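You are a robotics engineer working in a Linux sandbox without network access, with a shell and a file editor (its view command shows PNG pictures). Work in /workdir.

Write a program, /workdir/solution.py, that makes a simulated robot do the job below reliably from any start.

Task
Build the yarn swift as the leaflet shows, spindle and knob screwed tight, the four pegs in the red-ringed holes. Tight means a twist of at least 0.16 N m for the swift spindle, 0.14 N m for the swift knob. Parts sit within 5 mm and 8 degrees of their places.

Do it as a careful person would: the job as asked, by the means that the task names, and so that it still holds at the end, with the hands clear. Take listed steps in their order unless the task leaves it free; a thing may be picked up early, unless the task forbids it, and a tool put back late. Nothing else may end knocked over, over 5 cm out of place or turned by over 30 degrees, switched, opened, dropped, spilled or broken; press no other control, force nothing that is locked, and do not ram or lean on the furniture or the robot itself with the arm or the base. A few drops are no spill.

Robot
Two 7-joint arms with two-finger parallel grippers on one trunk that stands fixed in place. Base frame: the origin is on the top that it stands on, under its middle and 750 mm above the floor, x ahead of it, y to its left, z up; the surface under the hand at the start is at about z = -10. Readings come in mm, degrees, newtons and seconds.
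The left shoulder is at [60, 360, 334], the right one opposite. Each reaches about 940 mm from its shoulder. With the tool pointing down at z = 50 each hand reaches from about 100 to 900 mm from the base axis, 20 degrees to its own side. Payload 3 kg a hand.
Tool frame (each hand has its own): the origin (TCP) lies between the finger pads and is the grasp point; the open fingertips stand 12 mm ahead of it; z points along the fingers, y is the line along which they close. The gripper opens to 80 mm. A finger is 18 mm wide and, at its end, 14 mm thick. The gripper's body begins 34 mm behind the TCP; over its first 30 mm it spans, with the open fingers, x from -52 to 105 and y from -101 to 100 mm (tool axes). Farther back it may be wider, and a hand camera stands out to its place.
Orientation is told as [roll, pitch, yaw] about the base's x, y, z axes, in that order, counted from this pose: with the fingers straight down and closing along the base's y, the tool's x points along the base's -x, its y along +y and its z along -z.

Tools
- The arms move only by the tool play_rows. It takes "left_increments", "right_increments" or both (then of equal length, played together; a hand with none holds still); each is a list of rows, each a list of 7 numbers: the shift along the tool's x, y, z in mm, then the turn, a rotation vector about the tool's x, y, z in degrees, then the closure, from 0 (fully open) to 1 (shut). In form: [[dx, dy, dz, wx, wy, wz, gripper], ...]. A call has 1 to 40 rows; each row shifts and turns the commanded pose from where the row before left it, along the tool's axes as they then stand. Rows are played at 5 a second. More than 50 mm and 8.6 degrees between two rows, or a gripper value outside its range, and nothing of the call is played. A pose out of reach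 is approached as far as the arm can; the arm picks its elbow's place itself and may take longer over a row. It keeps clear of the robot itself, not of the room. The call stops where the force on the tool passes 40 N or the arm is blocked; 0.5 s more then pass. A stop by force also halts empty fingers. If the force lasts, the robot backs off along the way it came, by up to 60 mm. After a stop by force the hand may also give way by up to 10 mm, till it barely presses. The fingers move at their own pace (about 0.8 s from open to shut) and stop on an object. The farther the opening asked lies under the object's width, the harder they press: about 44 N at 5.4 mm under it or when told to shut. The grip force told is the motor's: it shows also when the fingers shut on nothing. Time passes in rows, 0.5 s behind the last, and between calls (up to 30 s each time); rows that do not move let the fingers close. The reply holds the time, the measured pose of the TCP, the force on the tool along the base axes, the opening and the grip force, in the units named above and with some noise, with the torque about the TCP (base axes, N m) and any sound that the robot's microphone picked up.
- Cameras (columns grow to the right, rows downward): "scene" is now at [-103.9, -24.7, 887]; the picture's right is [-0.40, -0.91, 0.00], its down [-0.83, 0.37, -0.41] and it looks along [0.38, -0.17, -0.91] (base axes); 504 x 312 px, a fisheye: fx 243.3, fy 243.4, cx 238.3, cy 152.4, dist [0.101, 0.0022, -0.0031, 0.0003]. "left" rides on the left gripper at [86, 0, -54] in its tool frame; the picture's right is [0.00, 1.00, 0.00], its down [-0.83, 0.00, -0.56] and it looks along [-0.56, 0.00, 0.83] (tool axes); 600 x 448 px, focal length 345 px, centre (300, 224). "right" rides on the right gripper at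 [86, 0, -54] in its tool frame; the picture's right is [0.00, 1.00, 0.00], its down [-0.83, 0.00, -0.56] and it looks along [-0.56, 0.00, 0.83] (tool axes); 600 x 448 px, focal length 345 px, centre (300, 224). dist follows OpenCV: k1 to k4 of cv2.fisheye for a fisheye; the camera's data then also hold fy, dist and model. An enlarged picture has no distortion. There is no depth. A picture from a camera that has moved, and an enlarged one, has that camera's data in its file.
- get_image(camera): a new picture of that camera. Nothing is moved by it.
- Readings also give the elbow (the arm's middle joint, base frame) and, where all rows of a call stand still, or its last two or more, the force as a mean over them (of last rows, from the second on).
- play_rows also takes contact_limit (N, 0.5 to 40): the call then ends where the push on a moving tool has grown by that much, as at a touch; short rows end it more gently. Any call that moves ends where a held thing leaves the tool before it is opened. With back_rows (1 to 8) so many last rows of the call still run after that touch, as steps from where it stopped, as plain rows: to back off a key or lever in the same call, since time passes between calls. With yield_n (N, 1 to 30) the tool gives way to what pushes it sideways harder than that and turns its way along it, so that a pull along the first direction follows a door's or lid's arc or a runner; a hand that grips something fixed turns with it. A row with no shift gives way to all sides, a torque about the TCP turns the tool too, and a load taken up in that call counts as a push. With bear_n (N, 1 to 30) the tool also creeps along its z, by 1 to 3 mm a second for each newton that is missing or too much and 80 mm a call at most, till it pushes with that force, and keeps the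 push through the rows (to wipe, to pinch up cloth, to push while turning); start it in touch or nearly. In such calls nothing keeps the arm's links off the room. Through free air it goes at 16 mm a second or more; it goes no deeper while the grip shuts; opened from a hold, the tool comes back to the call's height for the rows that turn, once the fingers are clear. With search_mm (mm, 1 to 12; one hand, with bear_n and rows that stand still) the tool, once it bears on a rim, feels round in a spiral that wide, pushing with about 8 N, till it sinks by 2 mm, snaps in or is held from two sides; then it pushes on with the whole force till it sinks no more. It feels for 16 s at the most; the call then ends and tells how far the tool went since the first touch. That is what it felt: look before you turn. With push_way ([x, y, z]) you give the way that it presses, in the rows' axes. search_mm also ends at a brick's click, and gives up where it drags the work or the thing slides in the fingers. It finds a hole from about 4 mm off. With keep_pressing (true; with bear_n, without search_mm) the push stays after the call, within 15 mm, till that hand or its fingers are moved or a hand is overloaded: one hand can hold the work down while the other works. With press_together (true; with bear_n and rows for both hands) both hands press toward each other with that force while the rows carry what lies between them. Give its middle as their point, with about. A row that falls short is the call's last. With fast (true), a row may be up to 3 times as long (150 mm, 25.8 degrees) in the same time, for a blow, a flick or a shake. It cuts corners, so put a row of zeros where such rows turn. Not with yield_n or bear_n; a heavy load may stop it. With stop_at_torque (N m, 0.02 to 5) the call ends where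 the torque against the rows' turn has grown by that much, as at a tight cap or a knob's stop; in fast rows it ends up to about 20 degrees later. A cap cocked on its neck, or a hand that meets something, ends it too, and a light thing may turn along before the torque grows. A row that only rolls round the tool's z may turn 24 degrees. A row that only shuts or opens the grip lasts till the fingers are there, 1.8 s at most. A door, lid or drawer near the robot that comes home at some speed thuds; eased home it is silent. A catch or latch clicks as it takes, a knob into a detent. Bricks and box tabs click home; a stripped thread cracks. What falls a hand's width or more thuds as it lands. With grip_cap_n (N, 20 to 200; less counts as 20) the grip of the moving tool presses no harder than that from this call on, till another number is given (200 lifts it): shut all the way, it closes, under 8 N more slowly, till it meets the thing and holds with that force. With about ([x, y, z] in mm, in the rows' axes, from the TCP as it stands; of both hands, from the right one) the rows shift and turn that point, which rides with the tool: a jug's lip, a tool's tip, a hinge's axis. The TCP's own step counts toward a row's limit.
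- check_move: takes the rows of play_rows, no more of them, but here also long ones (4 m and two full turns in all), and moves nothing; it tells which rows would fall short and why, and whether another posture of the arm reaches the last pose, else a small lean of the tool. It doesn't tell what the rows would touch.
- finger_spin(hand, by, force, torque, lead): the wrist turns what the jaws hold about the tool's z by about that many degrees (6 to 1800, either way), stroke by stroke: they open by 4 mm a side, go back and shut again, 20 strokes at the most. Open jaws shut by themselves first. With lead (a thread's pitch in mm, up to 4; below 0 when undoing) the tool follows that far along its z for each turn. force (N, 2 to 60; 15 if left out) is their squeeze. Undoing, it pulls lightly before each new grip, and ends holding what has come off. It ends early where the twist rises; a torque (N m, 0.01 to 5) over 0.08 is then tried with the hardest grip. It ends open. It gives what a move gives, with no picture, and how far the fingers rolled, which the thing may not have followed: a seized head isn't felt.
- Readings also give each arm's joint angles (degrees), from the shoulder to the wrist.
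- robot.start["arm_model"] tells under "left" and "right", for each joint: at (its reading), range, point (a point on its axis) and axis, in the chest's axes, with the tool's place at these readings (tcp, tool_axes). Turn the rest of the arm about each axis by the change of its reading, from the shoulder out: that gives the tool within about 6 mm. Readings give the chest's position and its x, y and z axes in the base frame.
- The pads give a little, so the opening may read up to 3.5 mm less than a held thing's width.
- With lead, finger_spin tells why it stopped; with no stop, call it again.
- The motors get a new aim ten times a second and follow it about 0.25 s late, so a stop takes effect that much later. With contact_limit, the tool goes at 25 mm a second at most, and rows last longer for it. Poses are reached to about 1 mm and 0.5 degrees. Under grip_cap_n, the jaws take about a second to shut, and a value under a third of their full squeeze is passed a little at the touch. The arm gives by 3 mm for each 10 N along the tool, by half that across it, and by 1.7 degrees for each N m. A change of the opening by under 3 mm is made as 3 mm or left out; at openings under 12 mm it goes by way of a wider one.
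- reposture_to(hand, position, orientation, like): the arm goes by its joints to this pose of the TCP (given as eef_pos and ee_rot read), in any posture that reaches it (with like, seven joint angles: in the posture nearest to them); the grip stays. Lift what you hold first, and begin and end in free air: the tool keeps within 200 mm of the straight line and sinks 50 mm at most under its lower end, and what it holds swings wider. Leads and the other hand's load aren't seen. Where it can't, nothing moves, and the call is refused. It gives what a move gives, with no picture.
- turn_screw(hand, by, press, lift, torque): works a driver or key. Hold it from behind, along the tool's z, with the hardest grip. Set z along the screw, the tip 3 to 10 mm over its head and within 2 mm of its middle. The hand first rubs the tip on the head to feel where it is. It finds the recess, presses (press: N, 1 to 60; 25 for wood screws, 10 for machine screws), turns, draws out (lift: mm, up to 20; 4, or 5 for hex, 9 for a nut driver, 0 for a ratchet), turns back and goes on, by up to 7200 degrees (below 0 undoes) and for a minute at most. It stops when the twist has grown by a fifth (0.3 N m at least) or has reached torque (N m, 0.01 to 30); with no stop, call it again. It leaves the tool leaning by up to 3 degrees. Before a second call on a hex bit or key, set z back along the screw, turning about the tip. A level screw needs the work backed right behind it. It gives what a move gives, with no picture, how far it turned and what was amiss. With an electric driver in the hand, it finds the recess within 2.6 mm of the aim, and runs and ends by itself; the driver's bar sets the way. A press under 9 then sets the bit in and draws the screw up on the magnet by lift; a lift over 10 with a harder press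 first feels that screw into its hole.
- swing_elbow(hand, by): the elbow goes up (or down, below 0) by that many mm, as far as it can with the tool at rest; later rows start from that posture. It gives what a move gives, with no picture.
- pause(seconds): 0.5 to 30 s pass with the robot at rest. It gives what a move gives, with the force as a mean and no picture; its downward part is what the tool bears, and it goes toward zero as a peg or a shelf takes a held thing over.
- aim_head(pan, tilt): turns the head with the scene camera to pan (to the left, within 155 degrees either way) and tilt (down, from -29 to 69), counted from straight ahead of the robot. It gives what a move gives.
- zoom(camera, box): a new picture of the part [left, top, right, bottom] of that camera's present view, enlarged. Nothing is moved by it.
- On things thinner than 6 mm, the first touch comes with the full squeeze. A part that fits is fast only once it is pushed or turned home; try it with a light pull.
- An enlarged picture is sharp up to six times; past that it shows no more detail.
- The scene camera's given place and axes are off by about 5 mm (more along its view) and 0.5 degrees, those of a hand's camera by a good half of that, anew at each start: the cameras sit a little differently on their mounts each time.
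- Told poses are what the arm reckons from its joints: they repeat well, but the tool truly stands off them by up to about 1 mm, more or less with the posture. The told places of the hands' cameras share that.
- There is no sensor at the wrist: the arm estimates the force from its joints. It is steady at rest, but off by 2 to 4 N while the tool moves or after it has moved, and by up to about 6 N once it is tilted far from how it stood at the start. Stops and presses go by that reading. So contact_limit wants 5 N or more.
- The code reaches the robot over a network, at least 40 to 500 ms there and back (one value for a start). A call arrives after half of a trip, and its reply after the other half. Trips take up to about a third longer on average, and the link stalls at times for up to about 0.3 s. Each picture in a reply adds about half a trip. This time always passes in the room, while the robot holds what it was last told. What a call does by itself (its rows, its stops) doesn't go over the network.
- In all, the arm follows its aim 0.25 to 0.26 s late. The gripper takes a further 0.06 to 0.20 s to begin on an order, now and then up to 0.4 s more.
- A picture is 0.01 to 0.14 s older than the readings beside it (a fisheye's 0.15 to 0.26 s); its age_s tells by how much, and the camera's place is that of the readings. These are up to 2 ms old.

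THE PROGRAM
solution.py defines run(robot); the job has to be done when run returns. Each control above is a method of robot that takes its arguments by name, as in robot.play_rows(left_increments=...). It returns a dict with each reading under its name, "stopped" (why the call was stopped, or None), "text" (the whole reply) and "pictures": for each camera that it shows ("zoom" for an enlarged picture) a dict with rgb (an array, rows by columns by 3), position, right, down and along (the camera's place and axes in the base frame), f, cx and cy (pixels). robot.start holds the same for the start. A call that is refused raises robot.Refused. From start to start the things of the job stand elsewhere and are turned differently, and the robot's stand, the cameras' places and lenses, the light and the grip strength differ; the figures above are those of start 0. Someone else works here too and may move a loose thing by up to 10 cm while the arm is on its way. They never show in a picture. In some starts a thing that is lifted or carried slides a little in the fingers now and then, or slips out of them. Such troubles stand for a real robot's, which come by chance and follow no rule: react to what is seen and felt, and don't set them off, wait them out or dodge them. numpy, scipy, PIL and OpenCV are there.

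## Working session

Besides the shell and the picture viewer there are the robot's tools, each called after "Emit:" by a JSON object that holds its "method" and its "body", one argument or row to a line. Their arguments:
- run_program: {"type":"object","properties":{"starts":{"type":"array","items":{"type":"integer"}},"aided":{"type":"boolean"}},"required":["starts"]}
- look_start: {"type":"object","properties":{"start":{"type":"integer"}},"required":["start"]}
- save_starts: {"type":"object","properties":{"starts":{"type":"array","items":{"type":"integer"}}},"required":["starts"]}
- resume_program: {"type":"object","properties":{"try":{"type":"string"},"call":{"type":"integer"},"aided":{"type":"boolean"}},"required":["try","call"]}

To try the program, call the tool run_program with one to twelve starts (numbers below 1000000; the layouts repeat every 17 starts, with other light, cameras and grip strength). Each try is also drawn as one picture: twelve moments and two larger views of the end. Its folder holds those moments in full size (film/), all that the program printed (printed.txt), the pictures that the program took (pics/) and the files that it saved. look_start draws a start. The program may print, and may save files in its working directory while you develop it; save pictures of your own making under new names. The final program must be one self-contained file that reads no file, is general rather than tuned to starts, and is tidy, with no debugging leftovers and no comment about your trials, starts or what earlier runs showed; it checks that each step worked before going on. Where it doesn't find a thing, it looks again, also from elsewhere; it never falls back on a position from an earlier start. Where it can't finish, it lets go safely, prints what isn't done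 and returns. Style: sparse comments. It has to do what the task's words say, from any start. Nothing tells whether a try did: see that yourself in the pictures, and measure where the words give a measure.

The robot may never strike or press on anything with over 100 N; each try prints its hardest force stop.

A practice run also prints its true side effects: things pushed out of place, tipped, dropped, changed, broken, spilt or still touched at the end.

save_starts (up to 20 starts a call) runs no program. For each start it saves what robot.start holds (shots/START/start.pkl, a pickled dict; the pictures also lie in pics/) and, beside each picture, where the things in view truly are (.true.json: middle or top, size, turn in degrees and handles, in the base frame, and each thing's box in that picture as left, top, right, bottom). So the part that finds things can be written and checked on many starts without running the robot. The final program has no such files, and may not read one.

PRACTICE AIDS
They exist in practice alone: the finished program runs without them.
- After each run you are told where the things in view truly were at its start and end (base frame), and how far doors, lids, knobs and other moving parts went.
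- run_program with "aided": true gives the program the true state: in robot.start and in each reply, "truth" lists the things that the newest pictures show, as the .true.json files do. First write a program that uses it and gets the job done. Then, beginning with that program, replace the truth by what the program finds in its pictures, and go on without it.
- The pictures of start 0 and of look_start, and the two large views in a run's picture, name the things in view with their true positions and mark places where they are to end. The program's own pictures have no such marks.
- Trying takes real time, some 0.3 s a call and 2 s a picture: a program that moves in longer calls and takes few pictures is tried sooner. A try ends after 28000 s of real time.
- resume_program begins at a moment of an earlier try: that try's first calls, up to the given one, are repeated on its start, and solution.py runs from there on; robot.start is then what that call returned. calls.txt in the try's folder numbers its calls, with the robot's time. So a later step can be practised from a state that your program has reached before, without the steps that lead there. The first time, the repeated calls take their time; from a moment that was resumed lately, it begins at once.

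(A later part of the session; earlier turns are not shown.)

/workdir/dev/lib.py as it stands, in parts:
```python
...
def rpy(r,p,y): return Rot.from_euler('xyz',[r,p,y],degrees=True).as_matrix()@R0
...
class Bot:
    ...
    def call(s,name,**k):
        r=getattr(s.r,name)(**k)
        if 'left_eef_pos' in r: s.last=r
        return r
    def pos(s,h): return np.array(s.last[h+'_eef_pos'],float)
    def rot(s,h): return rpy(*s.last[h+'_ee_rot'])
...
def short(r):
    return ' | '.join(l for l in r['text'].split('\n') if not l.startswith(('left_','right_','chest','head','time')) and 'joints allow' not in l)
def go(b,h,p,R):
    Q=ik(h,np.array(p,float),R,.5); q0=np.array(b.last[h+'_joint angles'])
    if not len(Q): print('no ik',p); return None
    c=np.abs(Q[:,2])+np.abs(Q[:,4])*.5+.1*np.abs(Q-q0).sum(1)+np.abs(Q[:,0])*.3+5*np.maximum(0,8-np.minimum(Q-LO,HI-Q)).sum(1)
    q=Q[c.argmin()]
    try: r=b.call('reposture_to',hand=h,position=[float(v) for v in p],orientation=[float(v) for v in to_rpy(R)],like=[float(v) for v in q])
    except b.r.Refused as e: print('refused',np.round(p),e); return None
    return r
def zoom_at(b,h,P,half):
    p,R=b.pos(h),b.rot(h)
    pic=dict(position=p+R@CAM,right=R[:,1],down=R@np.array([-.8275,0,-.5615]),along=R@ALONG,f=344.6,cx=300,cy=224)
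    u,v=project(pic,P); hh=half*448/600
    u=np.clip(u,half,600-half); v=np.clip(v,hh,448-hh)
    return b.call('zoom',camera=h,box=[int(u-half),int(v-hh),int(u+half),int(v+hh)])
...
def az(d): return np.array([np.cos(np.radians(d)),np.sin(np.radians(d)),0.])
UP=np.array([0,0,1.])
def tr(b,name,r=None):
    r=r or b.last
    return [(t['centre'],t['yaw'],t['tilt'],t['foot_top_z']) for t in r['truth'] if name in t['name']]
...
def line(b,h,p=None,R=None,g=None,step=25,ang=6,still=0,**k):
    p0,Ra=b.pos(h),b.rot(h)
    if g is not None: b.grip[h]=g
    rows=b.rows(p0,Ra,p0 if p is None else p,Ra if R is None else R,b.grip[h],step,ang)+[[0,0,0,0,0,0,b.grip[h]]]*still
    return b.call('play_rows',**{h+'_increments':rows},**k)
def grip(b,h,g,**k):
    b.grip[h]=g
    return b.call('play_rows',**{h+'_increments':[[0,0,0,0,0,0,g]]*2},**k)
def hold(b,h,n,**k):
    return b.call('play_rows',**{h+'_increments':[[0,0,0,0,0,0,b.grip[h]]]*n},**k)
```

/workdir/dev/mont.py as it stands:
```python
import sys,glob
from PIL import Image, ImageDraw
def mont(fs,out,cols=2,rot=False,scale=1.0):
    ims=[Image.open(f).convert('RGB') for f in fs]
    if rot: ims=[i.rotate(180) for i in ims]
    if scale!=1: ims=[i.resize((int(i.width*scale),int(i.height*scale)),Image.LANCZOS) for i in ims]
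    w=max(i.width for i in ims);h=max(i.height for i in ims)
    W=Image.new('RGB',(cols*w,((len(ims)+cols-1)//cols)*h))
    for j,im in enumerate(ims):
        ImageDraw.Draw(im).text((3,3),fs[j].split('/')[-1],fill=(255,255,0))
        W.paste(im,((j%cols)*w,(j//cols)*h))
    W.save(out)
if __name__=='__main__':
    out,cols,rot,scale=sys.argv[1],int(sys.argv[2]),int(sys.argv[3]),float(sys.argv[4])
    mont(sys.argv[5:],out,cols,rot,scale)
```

```bash
cd /workdir; cat > solution.py <<'EOF'
import sys; sys.path.insert(0,'/workdir/dev')
from lib import *
def run(robot):
    r=robot.pause(seconds=.5); robot.start=r
    b=Bot(robot); B='left'; b.grip[B]=1
    def show(r,tag=''): print(tag,r['time'],r['left_eef_pos'],r['left_ee_rot'],'F',r['left_wrist_force'],'Tz',r['left_torque'][2],r['left_finger_gap'],[round(v) for v in r['left_joint angles']],tr(b,'spindle')[0][:2],tr(b,'foot')[0][:2],short(r)[:70])
    def rows(rs,**k): return b.call('play_rows',left_increments=rs,**k)
    show(r)
    g=1-26/80
    r=rows([[0,0,0,0,0,20,1]]*6); show(r,'first')
    for i in range(10):
        r=rows([[0,0,0,0,0,0,g]]+[[0,0,0,0,0,-24,g]]*10+[[0,0,1.02,0,0,0,g],[0,0,0,0,0,0,1]])
        r=rows([[0,0,0,0,0,24,1]]*10); show(r,'stroke')
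    grip(b,B,.35)
    r=rows([[0,0,0,0,0,-24,.35]]*6)
    p=b.pos(B);R=b.rot(B)
    line(b,B,p-UP*25,R,step=2,contact_limit=6); show(b.last,'palm')
    line(b,B,b.pos(B)+UP*1.5,R,still=3); show(b.last,'back')
    grip(b,B,1); hold(b,B,3); show(b.last,'grip')
    for i in range(8):
        show(rows([[0,0,0,0,0,1.5,1]]*2+[[0,0,0,0,0,0,1]]*3))
    show(grip(b,B,.35)); show(hold(b,B,3))
EOF
```

```text
(no output)
```

Emit:
{"method": "resume_program", "body": {
  "try": "runs/009_start12",
  "call": 23,
  "aided": true
}}

```text
start 12: the program ran to its end; ended at 133 s after 38 calls; force stops 0; side effects: none; picture: runs/012_start12/film.png
truly, at the start (base frame, mm): limestone swift foot middle [311.0, 92.0, 28.0], turned -90.0 degrees; brass washer middle [360.0, -97.0, 18.0], turned -81.0 degrees; dark swift arm middle [322.0, 238.0, 3.0], turned -6.0 degrees; pale swift arm middle [544.0, 365.0, 3.0], turned 4.0 degrees; skein peg middle [239.0, -98.0, 56.0], turned -122.0 degrees; skein peg middle [211.0, -141.0, 56.0], turned -122.0 degrees; skein peg middle [184.0, -184.0, 56.0], turned -122.0 degrees; skein peg middle [156.0, -228.0, 56.0], turned -122.0 degrees; swift spindle middle [464.0, -186.0, 10.0], turned 93.0 degrees; swift knob middle [539.0, 61.0, 10.0], turned -107.0 degrees; leaflet middle [740.0, -190.0, 118.0], turned -91.0 degrees; washer block middle [360.0, -97.0, 8.0], turned -81.0 degrees
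truly, at the end (base frame, mm): limestone swift foot middle [312.0, 93.0, 28.0], turned -92.0 degrees; brass washer middle [360.0, -97.0, 18.0], turned -81.0 degrees; dark swift arm middle [322.0, 238.0, 3.0], turned -6.0 degrees; pale swift arm middle [544.0, 365.0, 3.0], turned 4.0 degrees; skein peg middle [239.0, -98.0, 56.0], turned -122.0 degrees; skein peg middle [211.0, -141.0, 56.0], turned -122.0 degrees; skein peg middle [184.0, -184.0, 56.0], turned -122.0 degrees; skein peg middle [156.0, -228.0, 56.0], turned -122.0 degrees; swift spindle middle [312.0, 93.0, 113.0], turned 23.0 degrees; swift knob middle [539.0, 61.0, 10.0], turned -107.0 degrees; washer block middle [360.0, -97.0, 8.0], turned -81.0 degrees; peg block middle [197.0, -163.0, 3.0], turned -122.0 degrees; leaflet middle [740.0, -190.0, 118.0], turned -91.0 degrees
.0, 114.0], 147.0) ([311.0, 92.0, 28.0], -90.0) 
stroke 108.4 [311.0, 93.2, 151.8] [-0.1, 0.1, 150.0] F [0.4, 5.7, 0.7] Tz 0.01 12.0 [52, -10, -6, 162, -2, 28, -162] ([312.0, 93.0, 113.0], 23.0) ([312.0, 93.0, 28.0], -92.0) 
palm 114.0 [312.0, 91.7, 143.2] [0.0, 0.0, -66.2] F [-0.1, -0.1, 2.2] Tz 0.17 52.0 [34, -8, 13, 162, 4, 26, -22] ([312.0, 93.0, 113.0], 23.0) ([312.0, 93.0, 28.0], -92.0) stopped in row 7 (left hand): the force on the tool changed by as much
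back 115.4 [311.9, 91.6, 144.7] [0.0, 0.0, -65.7] F [-0.2, -0.2, 0.5] Tz 0.01 52.0 [34, -9, 13, 162, 4, 26, -22] ([312.0, 93.0, 113.0], 23.0) ([312.0, 93.0, 28.0], -92.0) 
grip 118.5 [312.4, 91.8, 144.7] [0.1, 0.0, -65.6] F [0.2, -0.2, 0.7] Tz -0.13 35.8 [34, -9, 13, 162, 4, 26, -22] ([312.0, 93.0, 113.0], 23.0) ([312.0, 93.0, 28.0], -92.0) 
 120.0 [312.3, 92.1, 144.7] [0.1, -0.1, -68.3] F [-0.7, -1.0, 0.6] Tz 0.36 35.8 [35, -9, 13, 162, 4, 26, -25] ([312.0, 93.0, 113.0], 23.0) ([312.0, 93.0, 28.0], -92.0) 
 121.6 [312.2, 92.1, 144.7] [0.1, -0.1, -71.4] F [-0.7, -0.5, 0.5] Tz 0.04 35.6 [35, -9, 13, 162, 4, 26, -28] ([312.0, 93.0, 113.0], 23.0) ([312.0, 93.0, 28.0], -92.0) 
 123.2 [312.0, 92.1, 144.6] [0.0, -0.1, -74.2] F [-0.4, -1.0, 0.7] Tz 0.21 35.6 [35, -9, 12, 162, 4, 26, -30] ([312.0, 93.0, 113.0], 23.0) ([312.0, 93.0, 28.0], -92.0) 
 124.7 [311.9, 92.2, 144.5] [0.0, -0.1, -77.2] F [-1.4, -1.6, 0.8] Tz 0.41 35.6 [36, -9, 12, 162, 4, 26, -33] ([312.0, 93.0, 113.0], 23.0) ([312.0, 93.0, 28.0], -92.0) 
 126.3 [311.9, 92.2, 144.5] [0.0, -0.1, -80.0] F [-1.3, -1.6, 0.7] Tz 0.41 35.6 [36, -9, 12, 162, 4, 26, -36] ([312.0, 93.0, 113.0], 23.0) ([312.0, 93.0, 28.0], -92.0) 
 127.9 [311.9, 92.2, 144.5] [0.0, -0.1, -83.2] F [0.5, -1.1, 1.0] Tz 0.34 35.8 [36, -9, 11, 162, 4, 26, -39] ([312.0, 93.0, 113.0], 23.0) ([312.0, 93.0, 28.0], -92.0) 
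 129.4 [311.8, 91.8, 144.5] [0.0, -0.1, -86.4] F [0.6, -1.3, -0.1] Tz 0.42 35.8 [37, -9, 11, 162, 4, 26, -42] ([312.0, 93.0, 113.0], 23.0) ([312.0, 93.0, 28.0], -92.0) 
 131.0 [311.8, 92.0, 144.5] [0.0, -0.1, -89.5] F [0.0, -1.0, 0.4] Tz 0.09 35.6 [37, -9, 10, 162, 4, 26, -45] ([312.0, 93.0, 113.0], 23.0) ([312.0, 93.0, 28.0], -92.0) 
 132.2 [311.8, 92.0, 144.4] [0.0, -0.1, -90.0] F [-0.2, -1.1, 0.4] Tz -0.07 51.6 [37, -9, 10, 162, 4, 26, -46] ([312.0, 93.0, 113.0], 23.0) ([312.0, 93.0, 28.0], -92.0) 
 133.3 [311.8, 92.0, 144.5] [0.0, -0.1, -90.0] F [0.0, -1.3, 0.3] Tz -0.07 51.6 [37, -9, 10, 162, 4, 26, -46] ([312.0, 93.0, 113.0], 23.0) ([312.0, 93.0, 28.0], -92.0)
```

```bash
cd /workdir; d=$(ls -d runs/*|tail -1); head -12 $d/printed.txt
```

```text
 37.0 [311.4, 92.5, 162.2] [-0.1, -0.1, -89.9] F [0.2, 1.0, 1.3] Tz 0.08 12.4 [46, -12, 1, 162, 0, 30, -44] ([311.0, 93.0, 124.0], -90.0) ([311.0, 93.0, 28.0], -90.0) 
first 38.8 [311.4, 92.6, 161.7] [-0.1, -0.1, 149.6] F [-1.9, 3.5, 1.6] Tz 0.05 12.4 [60, -12, -15, 162, -6, 30, -159] ([311.0, 92.0, 123.0], 149.0) ([311.0, 93.0, 28.0], -90.0) 
stroke 45.6 [311.5, 92.7, 160.2] [-0.1, -0.2, 149.8] F [1.2, 0.9, 0.6] Tz 0.0 12.2 [60, -12, -15, 162, -6, 30, -159] ([311.0, 93.0, 122.0], -91.0) ([311.0, 93.0, 28.0], -90.0) 
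stroke 53.1 [311.5, 92.3, 159.4] [-0.1, -0.2, 150.0] F [2.3, 0.4, -2.3] Tz -0.04 12.2 [60, -12, -14, 162, -6, 30, -159] ([311.0, 93.0, 121.0], 29.0) ([311.0, 93.0, 28.0], -90.0) 
stroke 59.8 [311.5, 92.5, 159.3] [-0.1, -0.1, 149.9] F [3.8, 2.0, 0.4] Tz 0.09 12.4 [60, -12, -14, 162, -6, 30, -159] ([311.0, 92.0, 120.0], 149.0) ([311.0, 93.0, 28.0], -90.0) 
stroke 67.2 [311.4, 92.5, 159.0] [0.0, -0.2, 149.8] F [-1.1, 0.2, 4.1] Tz -0.09 12.2 [59, -12, -13, 162, -5, 30, -160] ([311.0, 92.0, 119.0], -91.0) ([311.0, 93.0, 28.0], -90.0) 
stroke 74.2 [311.9, 92.4, 156.6] [-0.2, 0.1, 149.7] F [3.1, 3.7, 0.3] Tz 0.2 12.2 [59, -11, -13, 162, -6, 29, -160] ([311.0, 92.0, 118.0], 29.0) ([311.0, 93.0, 28.0], -90.0) 
stroke 80.8 [311.8, 92.6, 154.8] [0.0, 0.0, 149.7] F [-1.9, 1.2, 1.4] Tz -0.14 12.4 [58, -11, -13, 162, -5, 29, -160] ([311.0, 92.0, 117.0], 149.0) ([311.0, 92.0, 28.0], -90.0) 
stroke 87.6 [311.4, 92.6, 154.0] [0.0, 0.0, 149.6] F [-2.4, 1.9, 0.6] Tz 0.06 12.2 [55, -10, -9, 162, -4, 28, -161] ([311.0, 92.0, 116.0], -92.0) ([311.0, 92.0, 28.0], -90.0) 
stroke 94.3 [311.6, 92.4, 153.4] [0.0, -0.2, 149.9] F [2.0, 2.4, 0.2] Tz 0.05 12.0 [55, -10, -9, 162, -3, 29, -161] ([311.0, 92.0, 115.0], 28.0) ([311.0, 92.0, 28.0], -90.0) 
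stroke 101.0 [311.4, 92.5, 151.8] [-0.2, 0.0, 149.6] F [-0.6, 5.7, 1.2] Tz 0.04 12.4 [55, -10, -9, 162, -4, 28, -161] ([311.0, 92.0, 114.0], 147.0) ([311.0, 92.0, 28.0], -90.0) 
stroke 108.4 [311.0, 93.2, 151.8] [-0.1, 0.1, 150.0] F [0.4, 5.7, 0.7] Tz 0.01 12.0 [52, -10, -6, 162, -2, 28, -162] ([312.0, 93.0, 113.0], 23.0) ([312.0, 93.0, 28.0], -92.0) 
```

```bash
cd /workdir; grep -E " (101.0|100.9|94.3) s" runs/012_start12/calls.txt; cat > solution.py <<'EOF'
import sys; sys.path.insert(0,'/workdir/dev')
from lib import *
def run(robot):
    r=robot.pause(seconds=.5); robot.start=r
    b=Bot(robot); B='left'; b.grip[B]=1
    def rows(rs,**k): return b.call('play_rows',left_increments=rs,**k)
    def rel(): return int((tr(b,'spindle')[0][1]-tr(b,'foot')[0][1])%360)
    def series(tag,n,d,g=1):
        o=[]
        for i in range(n):
            r=rows([[0,0,0,0,0,d,g]]+[[0,0,0,0,0,0,g]]*2); o.append((rel(),r['left_torque'][2]))
        print(tag,' '.join(f'{a}:{t:.2f}' for a,t in o),'| mean last half',np.mean([t for a,t in o[n//2:]]).round(3),'foot',tr(b,'foot')[0][:2],r['left_ee_rot'][2],r['left_finger_gap'])
    g=1-26/80
    rows([[0,0,0,0,0,0,g]]+[[0,0,0,0,0,-24,g]]*10); line(b,B,[311,92.3,151],rpy(0,0,30),g=g)
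    rows([[0,0,0,0,0,0,1]]); rows([[0,0,0,0,0,20,1]]*4)
    series('pin',36,2)
    grip(b,B,.35); series('free',16,2,.35)
    line(b,B,[311,92.3,144.5],rpy(0,0,30),g=.35); grip(b,B,1)
    series('collar',40,2)
    grip(b,B,.35); line(b,B,[311,92.3,144.5],rpy(0,0,-60),g=.35); grip(b,B,1)
    series('undo',24,-2)
    grip(b,B,.35)
    for t in (.05,.1,.2,.3):
        for d in (8,-8,20,-20):
            r=rows([[0,0,0,0,0,d,.35]]*4,stop_at_torque=t); print(t,d,bool(r['stopped']),end='; ')
EOF
```

```text
41 94.3 s play_rows
43 101.0 s play_rows
```

Emit:
{"method": "resume_program", "body": {
  "try": "runs/012_start12",
  "call": 43,
  "aided": true
}}

```text
start 12: the program ran to its end; ended at 281 s after 144 calls; force stops 0; side effects: none; picture: runs/013_start12/film.png
truly, at the start (base frame, mm): limestone swift foot middle [311.0, 92.0, 28.0], turned -90.0 degrees; brass washer middle [360.0, -97.0, 18.0], turned -81.0 degrees; dark swift arm middle [322.0, 238.0, 3.0], turned -6.0 degrees; pale swift arm middle [544.0, 365.0, 3.0], turned 4.0 degrees; skein peg middle [239.0, -98.0, 56.0], turned -122.0 degrees; skein peg middle [211.0, -141.0, 56.0], turned -122.0 degrees; skein peg middle [184.0, -184.0, 56.0], turned -122.0 degrees; skein peg middle [156.0, -228.0, 56.0], turned -122.0 degrees; swift spindle middle [464.0, -186.0, 10.0], turned 93.0 degrees; swift knob middle [539.0, 61.0, 10.0], turned -107.0 degrees; leaflet middle [740.0, -190.0, 118.0], turned -91.0 degrees; washer block middle [360.0, -97.0, 8.0], turned -81.0 degrees
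truly, at the end (base frame, mm): limestone swift foot middle [286.0, 91.0, 28.0], turned -96.0 degrees; brass washer middle [360.0, -97.0, 18.0], turned -81.0 degrees; dark swift arm middle [322.0, 238.0, 3.0], turned -6.0 degrees; pale swift arm middle [544.0, 365.0, 3.0], turned 4.0 degrees; skein peg middle [239.0, -98.0, 56.0], turned -122.0 degrees; skein peg middle [211.0, -141.0, 56.0], turned -122.0 degrees; skein peg middle [184.0, -184.0, 56.0], turned -122.0 degrees; skein peg middle [156.0, -228.0, 56.0], turned -122.0 degrees; swift spindle middle [286.0, 91.0, 113.0], turned 20.0 degrees; swift knob middle [539.0, 61.0, 10.0], turned -107.0 degrees; washer block middle [360.0, -97.0, 8.0], turned -81.0 degrees; peg block middle [197.0, -163.0, 3.0], turned -122.0 degrees; leaflet middle [740.0, -190.0, 118.0], turned -91.0 degrees
pin 155:0.14 153:0.06 151:0.01 149:0.12 147:-0.06 145:0.01 143:0.08 141:0.00 139:0.18 138:0.13 136:0.07 134:0.01 132:0.02 130:0.16 128:0.18 127:0.25 127:0.05 127:0.15 126:0.26 124:0.36 122:0.37 120:0.24 118:0.26 116:0.25 115:0.34 115:0.38 115:0.26 115:0.28 115:0.37 115:0.26 115:0.32 115:0.41 115:0.07 115:0.18 115:0.15 115:0.41 | mean last half 0.287 foot ([311.0, 92.0, 28.0], -90.0) -121.8 12.0
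free 115:0.01 115:0.06 115:0.11 115:-0.05 115:-0.03 115:-0.16 115:-0.14 115:-0.01 115:-0.05 115:0.15 115:0.02 115:0.15 115:0.11 115:0.09 115:-0.02 115:0.05 | mean last half 0.062 foot ([311.0, 92.0, 28.0], -90.0) -154.4 52.0
collar 115:-0.22 115:0.01 115:-0.01 115:-0.02 115:0.23 116:0.10 115:0.08 115:-0.13 115:-0.02 116:0.05 115:-0.14 115:-0.15 115:0.00 115:0.13 115:0.10 115:-0.06 116:-0.07 116:-0.08 115:-0.20 115:-0.15 116:0.16 116:0.10 115:0.13 115:-0.09 116:0.13 116:0.14 115:-0.04 115:-0.04 115:-0.05 115:-0.10 115:0.14 115:-0.01 115:0.21 115:0.29 115:0.13 115:0.12 115:0.02 115:-0.06 115:0.05 115:-0.04 | mean last half 0.06 foot ([293.0, 81.0, 28.0], -96.0) 41.3 0.0
undo 115:0.01 115:0.07 115:-0.01 115:-0.04 115:-0.23 115:-0.16 115:-0.07 115:-0.01 115:-0.09 115:-0.09 115:0.05 115:-0.03 115:0.02 115:-0.04 115:-0.04 115:-0.09 115:-0.17 115:0.02 115:-0.19 115:0.02 115:0.02 115:-0.12 115:-0.12 115:-0.01 | mean last half -0.058 foot ([293.0, 81.0, 28.0], -96.0) 88.9 0.0
0.05 8 True; 0.05 -8 True; 0.05 20 True; 0.05 -20 True; 0.1 8 True; 0.1 -8 True; 0.1 20 True; 0.1 -20 True; 0.2 8 False; 0.2 -8 False; 0.2 20 False; 0.2 -20 True; 0.3 8 True; 0.3 -8 True; 0.3 20 False; 0.3 -20 False;
```

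```bash
cd /workdir; tail -2 runs/012_start12/calls.txt; cat > solution.py <<'EOF'
import sys; sys.path.insert(0,'/workdir/dev')
from lib import *
def run(robot):
    r=robot.pause(seconds=.5); robot.start=r
    b=Bot(robot); L,Rr='left','right'; s=389/380
    def show(h,name,tag=''):
        r=b.last; print(tag,r[h+'_eef_pos'],r[h+'_ee_rot'][2],'F',r[h+'_wrist_force'],r[h+'_finger_gap'],tr(b,name),short(r)[:90])
    line(b,L,b.pos(L)+UP*130)
    go(b,L,[400,420,400],rpy(0,0,0))
    line(b,Rr,b.pos(Rr)+UP*200)
    b.call('get_image',camera='scene')
    pin=np.array([312,93,177.]); z0=-8
    def insert(h,name,p,R,depth,tag):
        line(b,h,p+UP*6,R,still=2)
        c=np.array(tr(b,name)[0][0]); q=b.pos(h); q[:2]+=pin[:2]-c[:2]
        line(b,h,q,R,still=2); show(h,name,tag+' near')
        line(b,h,q-UP*(depth+10),R,step=3,contact_limit=6); show(h,name,tag+' touch')
        if b.pos(h)[2]>p[2]-depth+3:
            hold(b,h,3,bear_n=8,search_mm=4); show(h,name,tag+' search')
    R=rpy(0,0,45); w=np.array([360,-97,18.5+7])
    grip(b,Rr,0); go(b,Rr,w+UP*120,R); line(b,Rr,w,R,step=10,still=2); grip(b,Rr,1); show(Rr,'brass','grip')
    line(b,Rr,w+UP*25,R,step=4,still=2); show(Rr,'brass','lift'); line(b,Rr,w+UP*230,R); 
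    go(b,Rr,pin+UP*60,R); b.call('get_image',camera=Rr)
    insert(Rr,'brass',pin+UP*9,R,37,'washer'); b.call('get_image',camera=Rr)
    grip(b,Rr,0); line(b,Rr,b.pos(Rr)+UP*120); show(Rr,'brass','done'); b.call('get_image',camera=Rr)
    go(b,Rr,[380,-300,400],rpy(0,0,0))
    for name,c,yaw,to,dep in (('dark',[322,238],-6,-45,35),('pale',[544,365],4,45,35)):
        R=rpy(0,0,yaw); g=np.array([*c,z0+15.])+az(yaw)*36
        grip(b,L,.3); go(b,L,g+UP*150,R); line(b,L,g,R,step=15,still=2); grip(b,L,1); show(L,name,'grip')
        line(b,L,g+UP*260,R); show(L,name,'lift')
        R=rpy(0,0,to); p=pin+az(to)*36+UP*15
        go(b,L,p+UP*50,R); b.call('get_image',camera=L); show(L,name,'over')
        insert(L,name,p,R,dep,name); b.call('get_image',camera=L)
        grip(b,L,.4); line(b,L,b.pos(L)+UP*120); show(L,name,'done'); b.call('get_image',camera=L)
    print(tr(b,'arm'),tr(b,'foot'))
EOF
```

```text
60 132.2 s play_rows
61 133.3 s play_rows
```

Emit:
{"method": "resume_program", "body": {
  "try": "runs/012_start12",
  "call": 61,
  "aided": true
}}

```text
start 12: the program ran to its end; ended at 213 s after 49 calls; force stops 1, the hardest at 55 N; side effects: none; picture: runs/014_start12/film.png
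truly, at the start (base frame, mm): limestone swift foot middle [311.0, 92.0, 28.0], turned -90.0 degrees; brass washer middle [360.0, -97.0, 18.0], turned -81.0 degrees; dark swift arm middle [322.0, 238.0, 3.0], turned -6.0 degrees; pale swift arm middle [544.0, 365.0, 3.0], turned 4.0 degrees; skein peg middle [239.0, -98.0, 56.0], turned -122.0 degrees; skein peg middle [211.0, -141.0, 56.0], turned -122.0 degrees; skein peg middle [184.0, -184.0, 56.0], turned -122.0 degrees; skein peg middle [156.0, -228.0, 56.0], turned -122.0 degrees; swift spindle middle [464.0, -186.0, 10.0], turned 93.0 degrees; swift knob middle [539.0, 61.0, 10.0], turned -107.0 degrees; leaflet middle [740.0, -190.0, 118.0], turned -91.0 degrees; washer block middle [360.0, -97.0, 8.0], turned -81.0 degrees
truly, at the end (base frame, mm): limestone swift foot middle [312.0, 93.0, 28.0], turned -92.0 degrees; brass washer middle [312.0, 93.0, 138.0], turned -81.0 degrees; dark swift arm middle [312.0, 93.0, 152.0], turned -45.0 degrees; pale swift arm middle [312.0, 93.0, 152.0], turned 45.0 degrees; skein peg middle [239.0, -98.0, 56.0], turned -122.0 degrees; skein peg middle [211.0, -141.0, 56.0], turned -122.0 degrees; skein peg middle [184.0, -184.0, 56.0], turned -122.0 degrees; skein peg middle [156.0, -228.0, 56.0], turned -122.0 degrees; swift spindle middle [312.0, 93.0, 113.0], turned 23.0 degrees; swift knob middle [539.0, 61.0, 10.0], turned -107.0 degrees; washer block middle [360.0, -98.0, 8.0], turned -81.0 degrees; peg block middle [197.0, -163.0, 3.0], turned -122.0 degrees
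0.7, 0.7] 56.4 [([360.0, -98.0, 18.0], -81.0, 0, [16.0, 21.0])] 
lift [359.8, -97.1, 50.8] 45.0 F [-0.2, 0.7, -1.2] 56.4 [([360.0, -98.0, 45.0], -81.0, 0, [43.0, 47.0])] 
washer near [312.4, 93.1, 192.3] 45.0 F [0.2, 0.2, -0.9] 56.4 [([312.0, 93.0, 187.0], -81.0, 0, [184.0, 189.0])] 
washer touch [312.0, 93.6, 145.7] 45.0 F [0.0, -0.3, -0.1] 56.4 [([312.0, 93.0, 140.0], -81.0, 0, [138.0, 142.0])] 
done [311.3, 92.9, 266.5] 45.0 F [-0.8, -0.1, -0.3] 80.0 [([312.0, 93.0, 138.0], -81.0, 0, [136.0, 140.0])] 
grip [357.0, 235.0, 6.9] -5.9 F [0.4, 0.1, 0.5] 30.8 [([322.0, 238.0, 3.0], -6.0, 0, [-8.0, 15.0])] stops so far: 1, the hardest at 55 N
lift [358.1, 233.4, 266.8] -6.0 F [0.4, -0.3, -1.6] 30.8 [([323.0, 237.0, 263.0], -6.0, 0, [250.0, 275.0])] stops so far: 1, the hardest at 55 N
over [338.0, 67.2, 242.1] -45.1 F [-0.7, 1.1, -0.9] 30.8 [([313.0, 92.0, 238.0], -45.0, 0, [226.0, 250.0])] stops so far: 1, the hardest at 55 N
dark near [336.6, 67.9, 198.1] -45.0 F [0.5, -0.5, -1.1] 30.8 [([312.0, 93.0, 194.0], -45.0, 1, [181.0, 207.0])] stops so far: 1, the hardest at 55 N
dark touch [337.3, 67.5, 155.7] -45.0 F [0.7, 1.7, 0.2] 30.8 [([312.0, 92.0, 152.0], -45.0, 0, [140.0, 164.0])] stops so far: 1, the hardest at 55 N | stopped in row 16 (left hand): the force on the too
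done [336.2, 68.2, 275.4] -45.0 F [0.0, -0.3, -0.3] 47.6 [([312.0, 92.0, 152.0], -45.0, 0, [140.0, 163.0])] stops so far: 1, the hardest at 55 N
grip [580.0, 367.4, 7.0] 4.2 F [1.5, -1.1, 1.4] 30.8 [([544.0, 364.0, 3.0], 4.0, 0, [-8.0, 14.0])] stops so far: 1, the hardest at 55 N
lift [579.6, 367.4, 266.7] 4.2 F [-0.4, 1.0, -1.6] 30.8 [([543.0, 364.0, 263.0], 4.0, 0, [251.0, 274.0])] stops so far: 1, the hardest at 55 N
over [337.6, 118.2, 242.0] 44.8 F [0.3, 0.4, -0.9] 30.8 [([312.0, 93.0, 238.0], 45.0, 0, [226.0, 249.0])] stops so far: 1, the hardest at 55 N
pale near [337.2, 118.6, 197.8] 45.1 F [-1.1, 0.5, 0.3] 30.8 [([312.0, 93.0, 193.0], 45.0, 0, [182.0, 205.0])] stops so far: 1, the hardest at 55 N
pale touch [337.6, 118.9, 155.8] 45.1 F [-0.8, 0.4, 2.7] 30.8 [([312.0, 93.0, 152.0], 45.0, 0, [139.0, 164.0])] stops so far: 1, the hardest at 55 N | stopped in row 16 (left hand): the force on the too
done [336.9, 118.8, 275.5] 45.1 F [-0.8, -0.4, 0.4] 47.6 [([312.0, 93.0, 152.0], 45.0, 0, [140.0, 163.0])] stops so far: 1, the hardest at 55 N
[([312.0, 93.0, 152.0], -45.0, 0, [140.0, 163.0]), ([312.0, 93.0, 152.0], 45.0, 0, [140.0, 163.0])] [([312.0, 93.0, 28.0], -92.0, 0, [-8.0, 63.0])]
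```

```bash
cd /workdir; d=$(ls -d runs/*|tail -1); head -8 $d/printed.txt; z=($d/pics/*.png); python3 dev/mont.py /tmp/m0.png 3 1 .8 ${z[@]: -9}
```

```text
grip [360.2, -97.5, 24.4] 45.0 F [1.0, 0.7, 0.7] 56.4 [([360.0, -98.0, 18.0], -81.0, 0, [16.0, 21.0])] 
lift [359.8, -97.1, 50.8] 45.0 F [-0.2, 0.7, -1.2] 56.4 [([360.0, -98.0, 45.0], -81.0, 0, [43.0, 47.0])] 
washer near [312.4, 93.1, 192.3] 45.0 F [0.2, 0.2, -0.9] 56.4 [([312.0, 93.0, 187.0], -81.0, 0, [184.0, 189.0])] 
washer touch [312.0, 93.6, 145.7] 45.0 F [0.0, -0.3, -0.1] 56.4 [([312.0, 93.0, 140.0], -81.0, 0, [138.0, 142.0])] 
done [311.3, 92.9, 266.5] 45.0 F [-0.8, -0.1, -0.3] 80.0 [([312.0, 93.0, 138.0], -81.0, 0, [136.0, 140.0])] 
grip [357.0, 235.0, 6.9] -5.9 F [0.4, 0.1, 0.5] 30.8 [([322.0, 238.0, 3.0], -6.0, 0, [-8.0, 15.0])] stops so far: 1, the hardest at 55 N
lift [358.1, 233.4, 266.8] -6.0 F [0.4, -0.3, -1.6] 30.8 [([323.0, 237.0, 263.0], -6.0, 0, [250.0, 275.0])] stops so far: 1, the hardest at 55 N
over [338.0, 67.2, 242.1] -45.1 F [-0.7, 1.1, -0.9] 30.8 [([313.0, 92.0, 238.0], -45.0, 0, [226.0, 250.0])] stops so far: 1, the hardest at 55 N
```

View /tmp/m0.png

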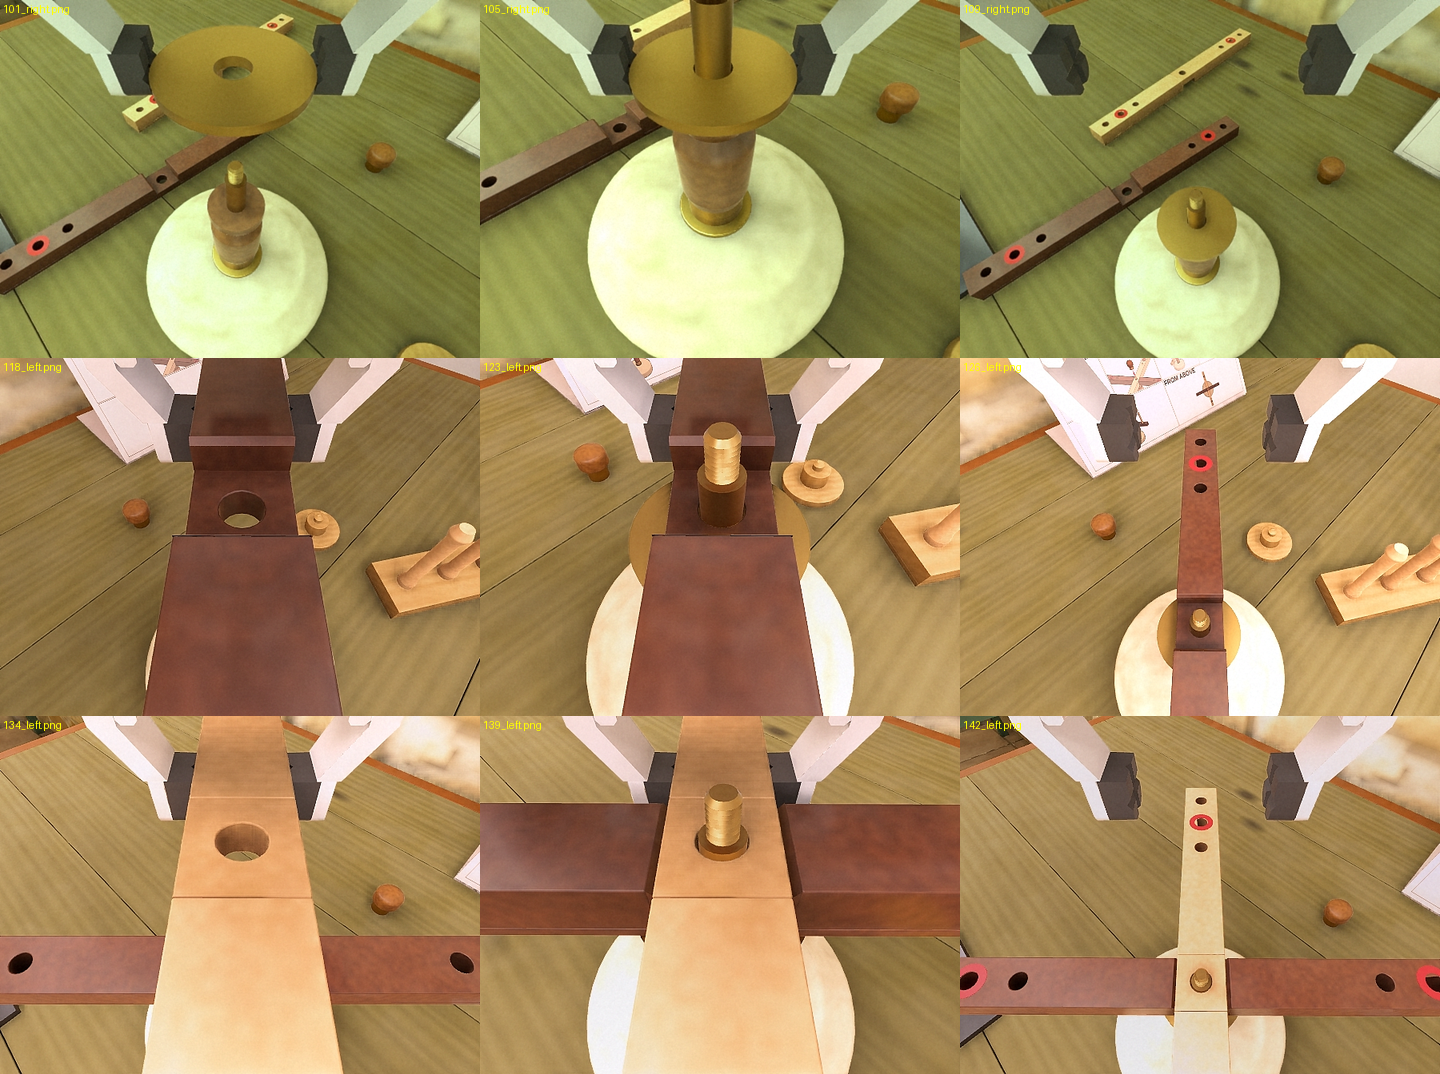

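```bash
cd /workdir; tail -2 runs/014_start12/calls.txt; sed -n 80,86p runs/014_start12/calls.txt; cat > solution.py <<'EOF'
import sys; sys.path.insert(0,'/workdir/dev')
from lib import *
def run(robot):
    r=robot.pause(seconds=.5); robot.start=r
    b=Bot(robot); L,h='left','right'; s=389/380
    def show(name,tag='',k=None):
        r=b.last; t=tr(b,name)
        if k is not None: t=sorted(t,key=lambda e:np.linalg.norm(np.array(e[0])-b.pos(h)))[:1]
        print(tag,r[h+'_eef_pos'],r[h+'_ee_rot'][2],'F',r[h+'_wrist_force'],r[h+'_finger_gap'],t,short(r).replace('stops so far: 1, the hardest at 55 N','')[:60])
    def rows(rs,**k): return b.call('play_rows',right_increments=rs,**k)
    go(b,L,[400,480,400],rpy(0,0,0)); b.call('get_image',camera='scene')
    pin=np.array([312,93,177.]); z0=-8
    R=rpy(0,0,60); w=np.array([539,61,z0+27.])
    go(b,h,w+UP*250,R); grip(b,h,.3); line(b,h,w,R,still=2); grip(b,h,1); show('knob','grip')
    line(b,h,w+UP*250,R)
    R=rpy(0,0,170); go(b,h,pin+UP*70,R); b.call('get_image',camera=h)
    line(b,h,pin+UP*33,R,still=2); c=np.array(tr(b,'knob')[0][0]); q=b.pos(h); q[:2]+=pin[:2]-c[:2]; line(b,h,q,R,still=2)
    line(b,h,q-UP*20,R,step=2,contact_limit=6); show('knob','touch'); print(b.last['right_joint angles'])
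    g=1-44/80; o=[]
    for i in range(14):
        r=rows([[0,0,0,0,0,20,1]]*10,stop_at_torque=.45); k=tr(b,'knob')[0]; o.append((k[1],k[3][0],r['right_ee_rot'][2],r['right_torque'][2],tr(b,'spindle')[0][1],tr(b,'foot')[0][1],tr(b,'pale')[0][1]))
        if r['stopped']: break
        rows([[0,0,0,0,0,0,g]]+[[0,0,0,0,0,-20,g]]*10+[[0,0,.71,0,0,0,g],[0,0,0,0,0,0,1]])
    print(o); o=[]
    for i in range(24):
        r=rows([[0,0,0,0,0,2,1]]+[[0,0,0,0,0,0,1]]*2); o.append('%d/%d/%d/%d/%.2f'%(r['right_ee_rot'][2],tr(b,'knob')[0][1],tr(b,'spindle')[0][1],tr(b,'foot')[0][1],r['right_torque'][2]))
        if short(r).count('|')>0: print(short(r))
    print(' '.join(o)); grip(b,h,.3); line(b,h,b.pos(h)+UP*120); show('knob','done'); print(tr(b,'arm'),tr(b,'foot'),tr(b,'spindle'))
EOF
```

```text
109 213.3 s play_rows
110 213.3 s get_image
80 166.5 s play_rows
81 166.6 s get_image
82 168.9 s reposture_to
83 170.1 s play_rows
84 171.9 s reposture_to
85 174.9 s play_rows
86 176.3 s play_rows
```

Emit:
{"method": "resume_program", "body": {
  "try": "runs/014_start12",
  "call": 110,
  "aided": true
}}

```text
start 12: the program ran to its end; ended at 346 s after 62 calls; force stops 1, the hardest at 55 N; side effects: none; picture: runs/015_start12/film.png
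truly, at the start (base frame, mm): limestone swift foot middle [311.0, 92.0, 28.0], turned -90.0 degrees; brass washer middle [360.0, -97.0, 18.0], turned -81.0 degrees; dark swift arm middle [322.0, 238.0, 3.0], turned -6.0 degrees; pale swift arm middle [544.0, 365.0, 3.0], turned 4.0 degrees; skein peg middle [239.0, -98.0, 56.0], turned -122.0 degrees; skein peg middle [211.0, -141.0, 56.0], turned -122.0 degrees; skein peg middle [184.0, -184.0, 56.0], turned -122.0 degrees; skein peg middle [156.0, -228.0, 56.0], turned -122.0 degrees; swift spindle middle [464.0, -186.0, 10.0], turned 93.0 degrees; swift knob middle [539.0, 61.0, 10.0], turned -107.0 degrees; leaflet middle [740.0, -190.0, 118.0], turned -91.0 degrees; washer block middle [360.0, -97.0, 8.0], turned -81.0 degrees
truly, at the end (base frame, mm): limestone swift foot middle [312.0, 93.0, 28.0], turned -92.0 degrees; brass washer middle [312.0, 93.0, 138.0], turned -81.0 degrees; dark swift arm middle [312.0, 92.0, 152.0], turned -45.0 degrees; pale swift arm middle [312.0, 93.0, 152.0], turned 45.0 degrees; skein peg middle [239.0, -98.0, 56.0], turned -122.0 degrees; skein peg middle [211.0, -141.0, 56.0], turned -122.0 degrees; skein peg middle [184.0, -184.0, 56.0], turned -122.0 degrees; skein peg middle [156.0, -228.0, 56.0], turned -122.0 degrees; swift spindle middle [312.0, 93.0, 113.0], turned 23.0 degrees; swift knob middle [312.0, 93.0, 184.0], turned -62.0 degrees; washer block middle [360.0, -98.0, 8.0], turned -81.0 degrees; peg block middle [197.0, -163.0, 3.0], turned -122.0 degrees
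grip [539.3, 60.8, 19.5] 60.0 F [-0.4, 0.9, -0.8] 31.0 [([540.0, 60.0, 10.0], -107.0, 0, [-8.0, 29.0])] 
touch [310.4, 92.6, 200.7] 169.8 F [0.6, 0.1, 0.9] 31.0 [([312.0, 93.0, 191.0], 2.0, 0, [173.0, 210.0])]  | stopped in row 7 (right hand): the force on the tool chan
[48.6, 5.7, 12.4, 132.9, -2.0, 41.6, -107.3]
[(162.0, 172.0, -30.3, 0.0, 23.0, -92.0, 45.0), (-38.0, 172.0, -30.4, 0.06, 23.0, -92.0, 45.0), (122.0, 171.0, -30.2, -0.11, 23.0, -92.0, 45.0), (-79.0, 170.0, -30.5, -0.04, 23.0, -92.0, 45.0), (81.0, 169.0, -30.4, -0.05, 23.0, -92.0, 45.0), (-119.0, 169.0, -30.4, -0.03, 23.0, -92.0, 45.0), (40.0, 168.0, -30.5, 0.01, 23.0, -92.0, 45.0), (-160.0, 167.0, -30.4, 0.1, 23.0, -92.0, 45.0), (0.0, 167.0, -30.2, -0.11, 23.0, -92.0, 45.0), (159.0, 166.0, -30.4, 0.0, 23.0, -92.0, 45.0), (-41.0, 165.0, -30.2, 0.1, 23.0, -92.0, 45.0), (-55.0, 165.0, 137.7, -0.01, 23.0, -92.0, 45.0)]
136/-56/23/-92/0.24 134/-58/23/-92/0.29 132/-60/23/-92/0.28 130/-62/23/-92/0.25 128/-63/23/-92/0.31 126/-63/23/-92/0.37 124/-63/23/-92/0.34 122/-63/23/-92/0.47 120/-63/23/-92/0.37 118/-63/23/-92/0.38 116/-63/23/-92/0.26 114/-63/23/-92/0.30 112/-63/23/-92/0.30 110/-63/23/-92/0.32 108/-63/23/-92/0.36 106/-63/23/-92/0.37 104/-63/23/-92/0.44 102/-63/23/-92/0.33 100/-63/23/-92/0.33 98/-63/23/-92/0.32 96/-63/23/-92/0.23 94/-63/23/-92/0.17 92/-63/23/-92/0.14 90/-63/23/-92/0.35
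done [310.3, 92.6, 314.1] 90.0 F [-0.3, 0.3, -0.1] 56.0 [([312.0, 93.0, 184.0], -62.0, 0, [165.0, 202.0])] 
[([312.0, 92.0, 152.0], -45.0, 0, [140.0, 163.0]), ([312.0, 93.0, 152.0], 45.0, 0, [140.0, 163.0])] [([312.0, 93.0, 28.0], -92.0, 0, [-8.0, 63.0])] [([312.0, 93.0, 113.0], 23.0, 0, [49.0, 177.0])]
```

```bash
cd /workdir; cat > solution.py <<'EOF'
import sys; sys.path.insert(0,'/workdir/dev')
from lib import *
def run(robot):
    r=robot.pause(seconds=.5); robot.start=r
    b=Bot(robot); B='left'; b.grip[B]=1
    def rows(rs,**k): return b.call('play_rows',left_increments=rs,**k)
    def rel(): return int((tr(b,'spindle')[0][1]-tr(b,'foot')[0][1])%360)
    def series(tag,n,d,g=1):
        o=[]
        for i in range(n):
            r=rows([[0,0,0,0,0,d,g]]+[[0,0,0,0,0,0,g]]*2); o.append((rel(),r['left_torque'][2]))
        print(tag,' '.join(f'{a}' for a,t in o),'| mean last half',np.mean([t for a,t in o[n//2:]]).round(3),'foot',tr(b,'foot')[0][:2],r['left_ee_rot'][2],r['left_finger_gap'],r['left_gripper_force'])
    g=1-26/80
    rows([[0,0,0,0,0,0,g]]+[[0,0,0,0,0,-24,g]]*10); line(b,B,[311,92.3,151],rpy(0,0,30),g=g)
    rows([[0,0,0,0,0,0,1]],grip_cap_n=20); rows([[0,0,0,0,0,23,1]]*4)
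    series('pin20',28,2)
    grip(b,B,.35); line(b,B,[311,92.3,144.5],rpy(0,0,10),g=.35); grip(b,B,1)
    series('collar20',28,2)
    series('undo collar20',20,-2)
    grip(b,B,.35); line(b,B,[311,92.3,151],rpy(0,0,10),g=.35); grip(b,B,1,grip_cap_n=27)
    series('pin27',36,2)
    rows([[0,0,0,0,0,8,1]]*5); print('fast',rel(),tr(b,'foot'))
    grip(b,B,.35); line(b,B,[311,92.3,144.5],rpy(0,0,10),g=.35); grip(b,B,1,grip_cap_n=200)
    series('collar36',28,2)
    rows([[0,0,0,0,0,8,1]]*5); print('fast',rel(),tr(b,'foot'))
    grip(b,B,.35); print(rel())
EOF
```

```text
(no output)
```

Emit:
{"method": "resume_program", "body": {
  "try": "runs/012_start12",
  "call": 43,
  "aided": true
}}

```text
start 12: the program ran to its end; ended at 301 s after 157 calls; force stops 0; side effects: none; picture: runs/016_start12/film.png
truly, at the start (base frame, mm): limestone swift foot middle [311.0, 92.0, 28.0], turned -90.0 degrees; brass washer middle [360.0, -97.0, 18.0], turned -81.0 degrees; dark swift arm middle [322.0, 238.0, 3.0], turned -6.0 degrees; pale swift arm middle [544.0, 365.0, 3.0], turned 4.0 degrees; skein peg middle [239.0, -98.0, 56.0], turned -122.0 degrees; skein peg middle [211.0, -141.0, 56.0], turned -122.0 degrees; skein peg middle [184.0, -184.0, 56.0], turned -122.0 degrees; skein peg middle [156.0, -228.0, 56.0], turned -122.0 degrees; swift spindle middle [464.0, -186.0, 10.0], turned 93.0 degrees; swift knob middle [539.0, 61.0, 10.0], turned -107.0 degrees; leaflet middle [740.0, -190.0, 118.0], turned -91.0 degrees; washer block middle [360.0, -97.0, 8.0], turned -81.0 degrees
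truly, at the end (base frame, mm): limestone swift foot middle [311.0, 92.0, 28.0], turned -90.0 degrees; brass washer middle [360.0, -97.0, 18.0], turned -81.0 degrees; dark swift arm middle [322.0, 238.0, 3.0], turned -6.0 degrees; pale swift arm middle [544.0, 365.0, 3.0], turned 4.0 degrees; skein peg middle [239.0, -98.0, 56.0], turned -122.0 degrees; skein peg middle [211.0, -141.0, 56.0], turned -122.0 degrees; skein peg middle [184.0, -184.0, 56.0], turned -122.0 degrees; skein peg middle [156.0, -228.0, 56.0], turned -122.0 degrees; swift spindle middle [311.0, 92.0, 113.0], turned 25.0 degrees; swift knob middle [539.0, 61.0, 10.0], turned -107.0 degrees; washer block middle [360.0, -97.0, 8.0], turned -81.0 degrees; peg block middle [197.0, -163.0, 3.0], turned -122.0 degrees; leaflet middle [740.0, -190.0, 118.0], turned -91.0 degrees
pin20 143 141 139 138 138 138 137 136 134 132 130 130 130 130 130 130 130 130 130 130 130 130 128 128 128 128 128 128 | mean last half 0.137 foot ([311.0, 92.0, 28.0], -90.0) -118.1 12.4 20.8
collar20 127 126 124 123 122 122 122 122 122 122 122 122 122 121 120 120 120 120 120 120 120 120 120 119 117 116 116 116 | mean last half 0.155 foot ([311.0, 92.0, 28.0], -90.0) -45.9 36.0 17.9
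undo collar20 116 116 116 116 116 116 117 118 119 119 119 119 119 119 119 119 119 120 121 123 | mean last half -0.261 foot ([311.0, 92.0, 28.0], -90.0) -6.9 36.0 17.6
pin27 123 123 123 123 123 123 123 123 123 123 123 123 123 123 123 123 123 123 123 123 123 123 123 123 123 123 123 123 123 123 123 123 123 123 123 123 | mean last half 0.101 foot ([311.0, 92.0, 28.0], -90.0) -61.0 12.4 28.0
fast 122 [([311.0, 92.0, 28.0], -90.0, 0, [-8.0, 63.0])]
collar36 122 122 122 120 118 117 115 115 115 115 115 115 115 115 115 115 115 115 115 115 115 115 115 115 115 115 115 115 | mean last half 0.307 foot ([311.0, 92.0, 28.0], -90.0) -45.2 35.8 35.6
fast 115 [([311.0, 92.0, 28.0], -90.0, 0, [-8.0, 63.0])]
115
```

```bash
cd /workdir; tail -1 runs/015_start12/calls.txt; cat > solution.py <<'EOF'
import sys; sys.path.insert(0,'/workdir/dev')
from lib import *
def run(robot):
    r=robot.pause(seconds=.5); robot.start=r
    b=Bot(robot); L,h='left','right'; s=389/380
    def peg(): return sorted(tr(b,'skein'),key=lambda e:np.linalg.norm(np.array(e[0])+UP*40-b.pos(h)))[0]
    def show(tag=''):
        r=b.last; print(tag,r[h+'_eef_pos'],'F',r[h+'_wrist_force'],r[h+'_finger_gap'],peg(),tr(b,'pale')[0][1:3],short(r).replace('stops so far: 1, the hardest at 55 N','')[:100])
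    b.call('get_image',camera='scene')
    pin=np.array([312,93,163.])
    pegs=[(239,-98),(211,-141),(184,-184),(156,-228)]
    for k,(xy,a,off) in enumerate(zip(pegs,(45,-45,135,225),(0,1.5,2.5,3.5))):
        R=rpy(0,0,58); w=np.array([*xy,116-26.])
        go(b,h,w+UP*250,R); grip(b,h,.55); line(b,h,w,R,still=2); grip(b,h,1)
        line(b,h,w+UP*8,R,step=2,still=2); show('pull'); line(b,h,w+UP*250,R)
        b.call('get_image',camera='scene')
        hole=pin+az(a+(0 if k==0 else tr(b,'pale')[0][1]-45))*140*s
        go(b,h,hole+UP*150,R); 
        if k==0: b.call('get_image',camera=h); zoom_at(b,h,hole+UP*40,70)
        line(b,h,hole+UP*100,R,still=2); c=np.array(peg()[0]); q=b.pos(h); q[:2]+=hole[:2]-c[:2]; q+=az(a+90)*off; line(b,h,q,R,still=2)
        line(b,h,q-UP*28,R,step=2,contact_limit=6); show('touch%.1f'%off)
        if b.pos(h)[2]>hole[2]+82:
            hold(b,h,3,bear_n=6,search_mm=5); show('search')
        grip(b,h,.55); line(b,h,b.pos(h)+UP*80); show('done')
    b.call('get_image',camera=h)
    print(tr(b,'skein'),tr(b,'arm'),tr(b,'foot'))
EOF
```

```text
172 345.6 s play_rows
```

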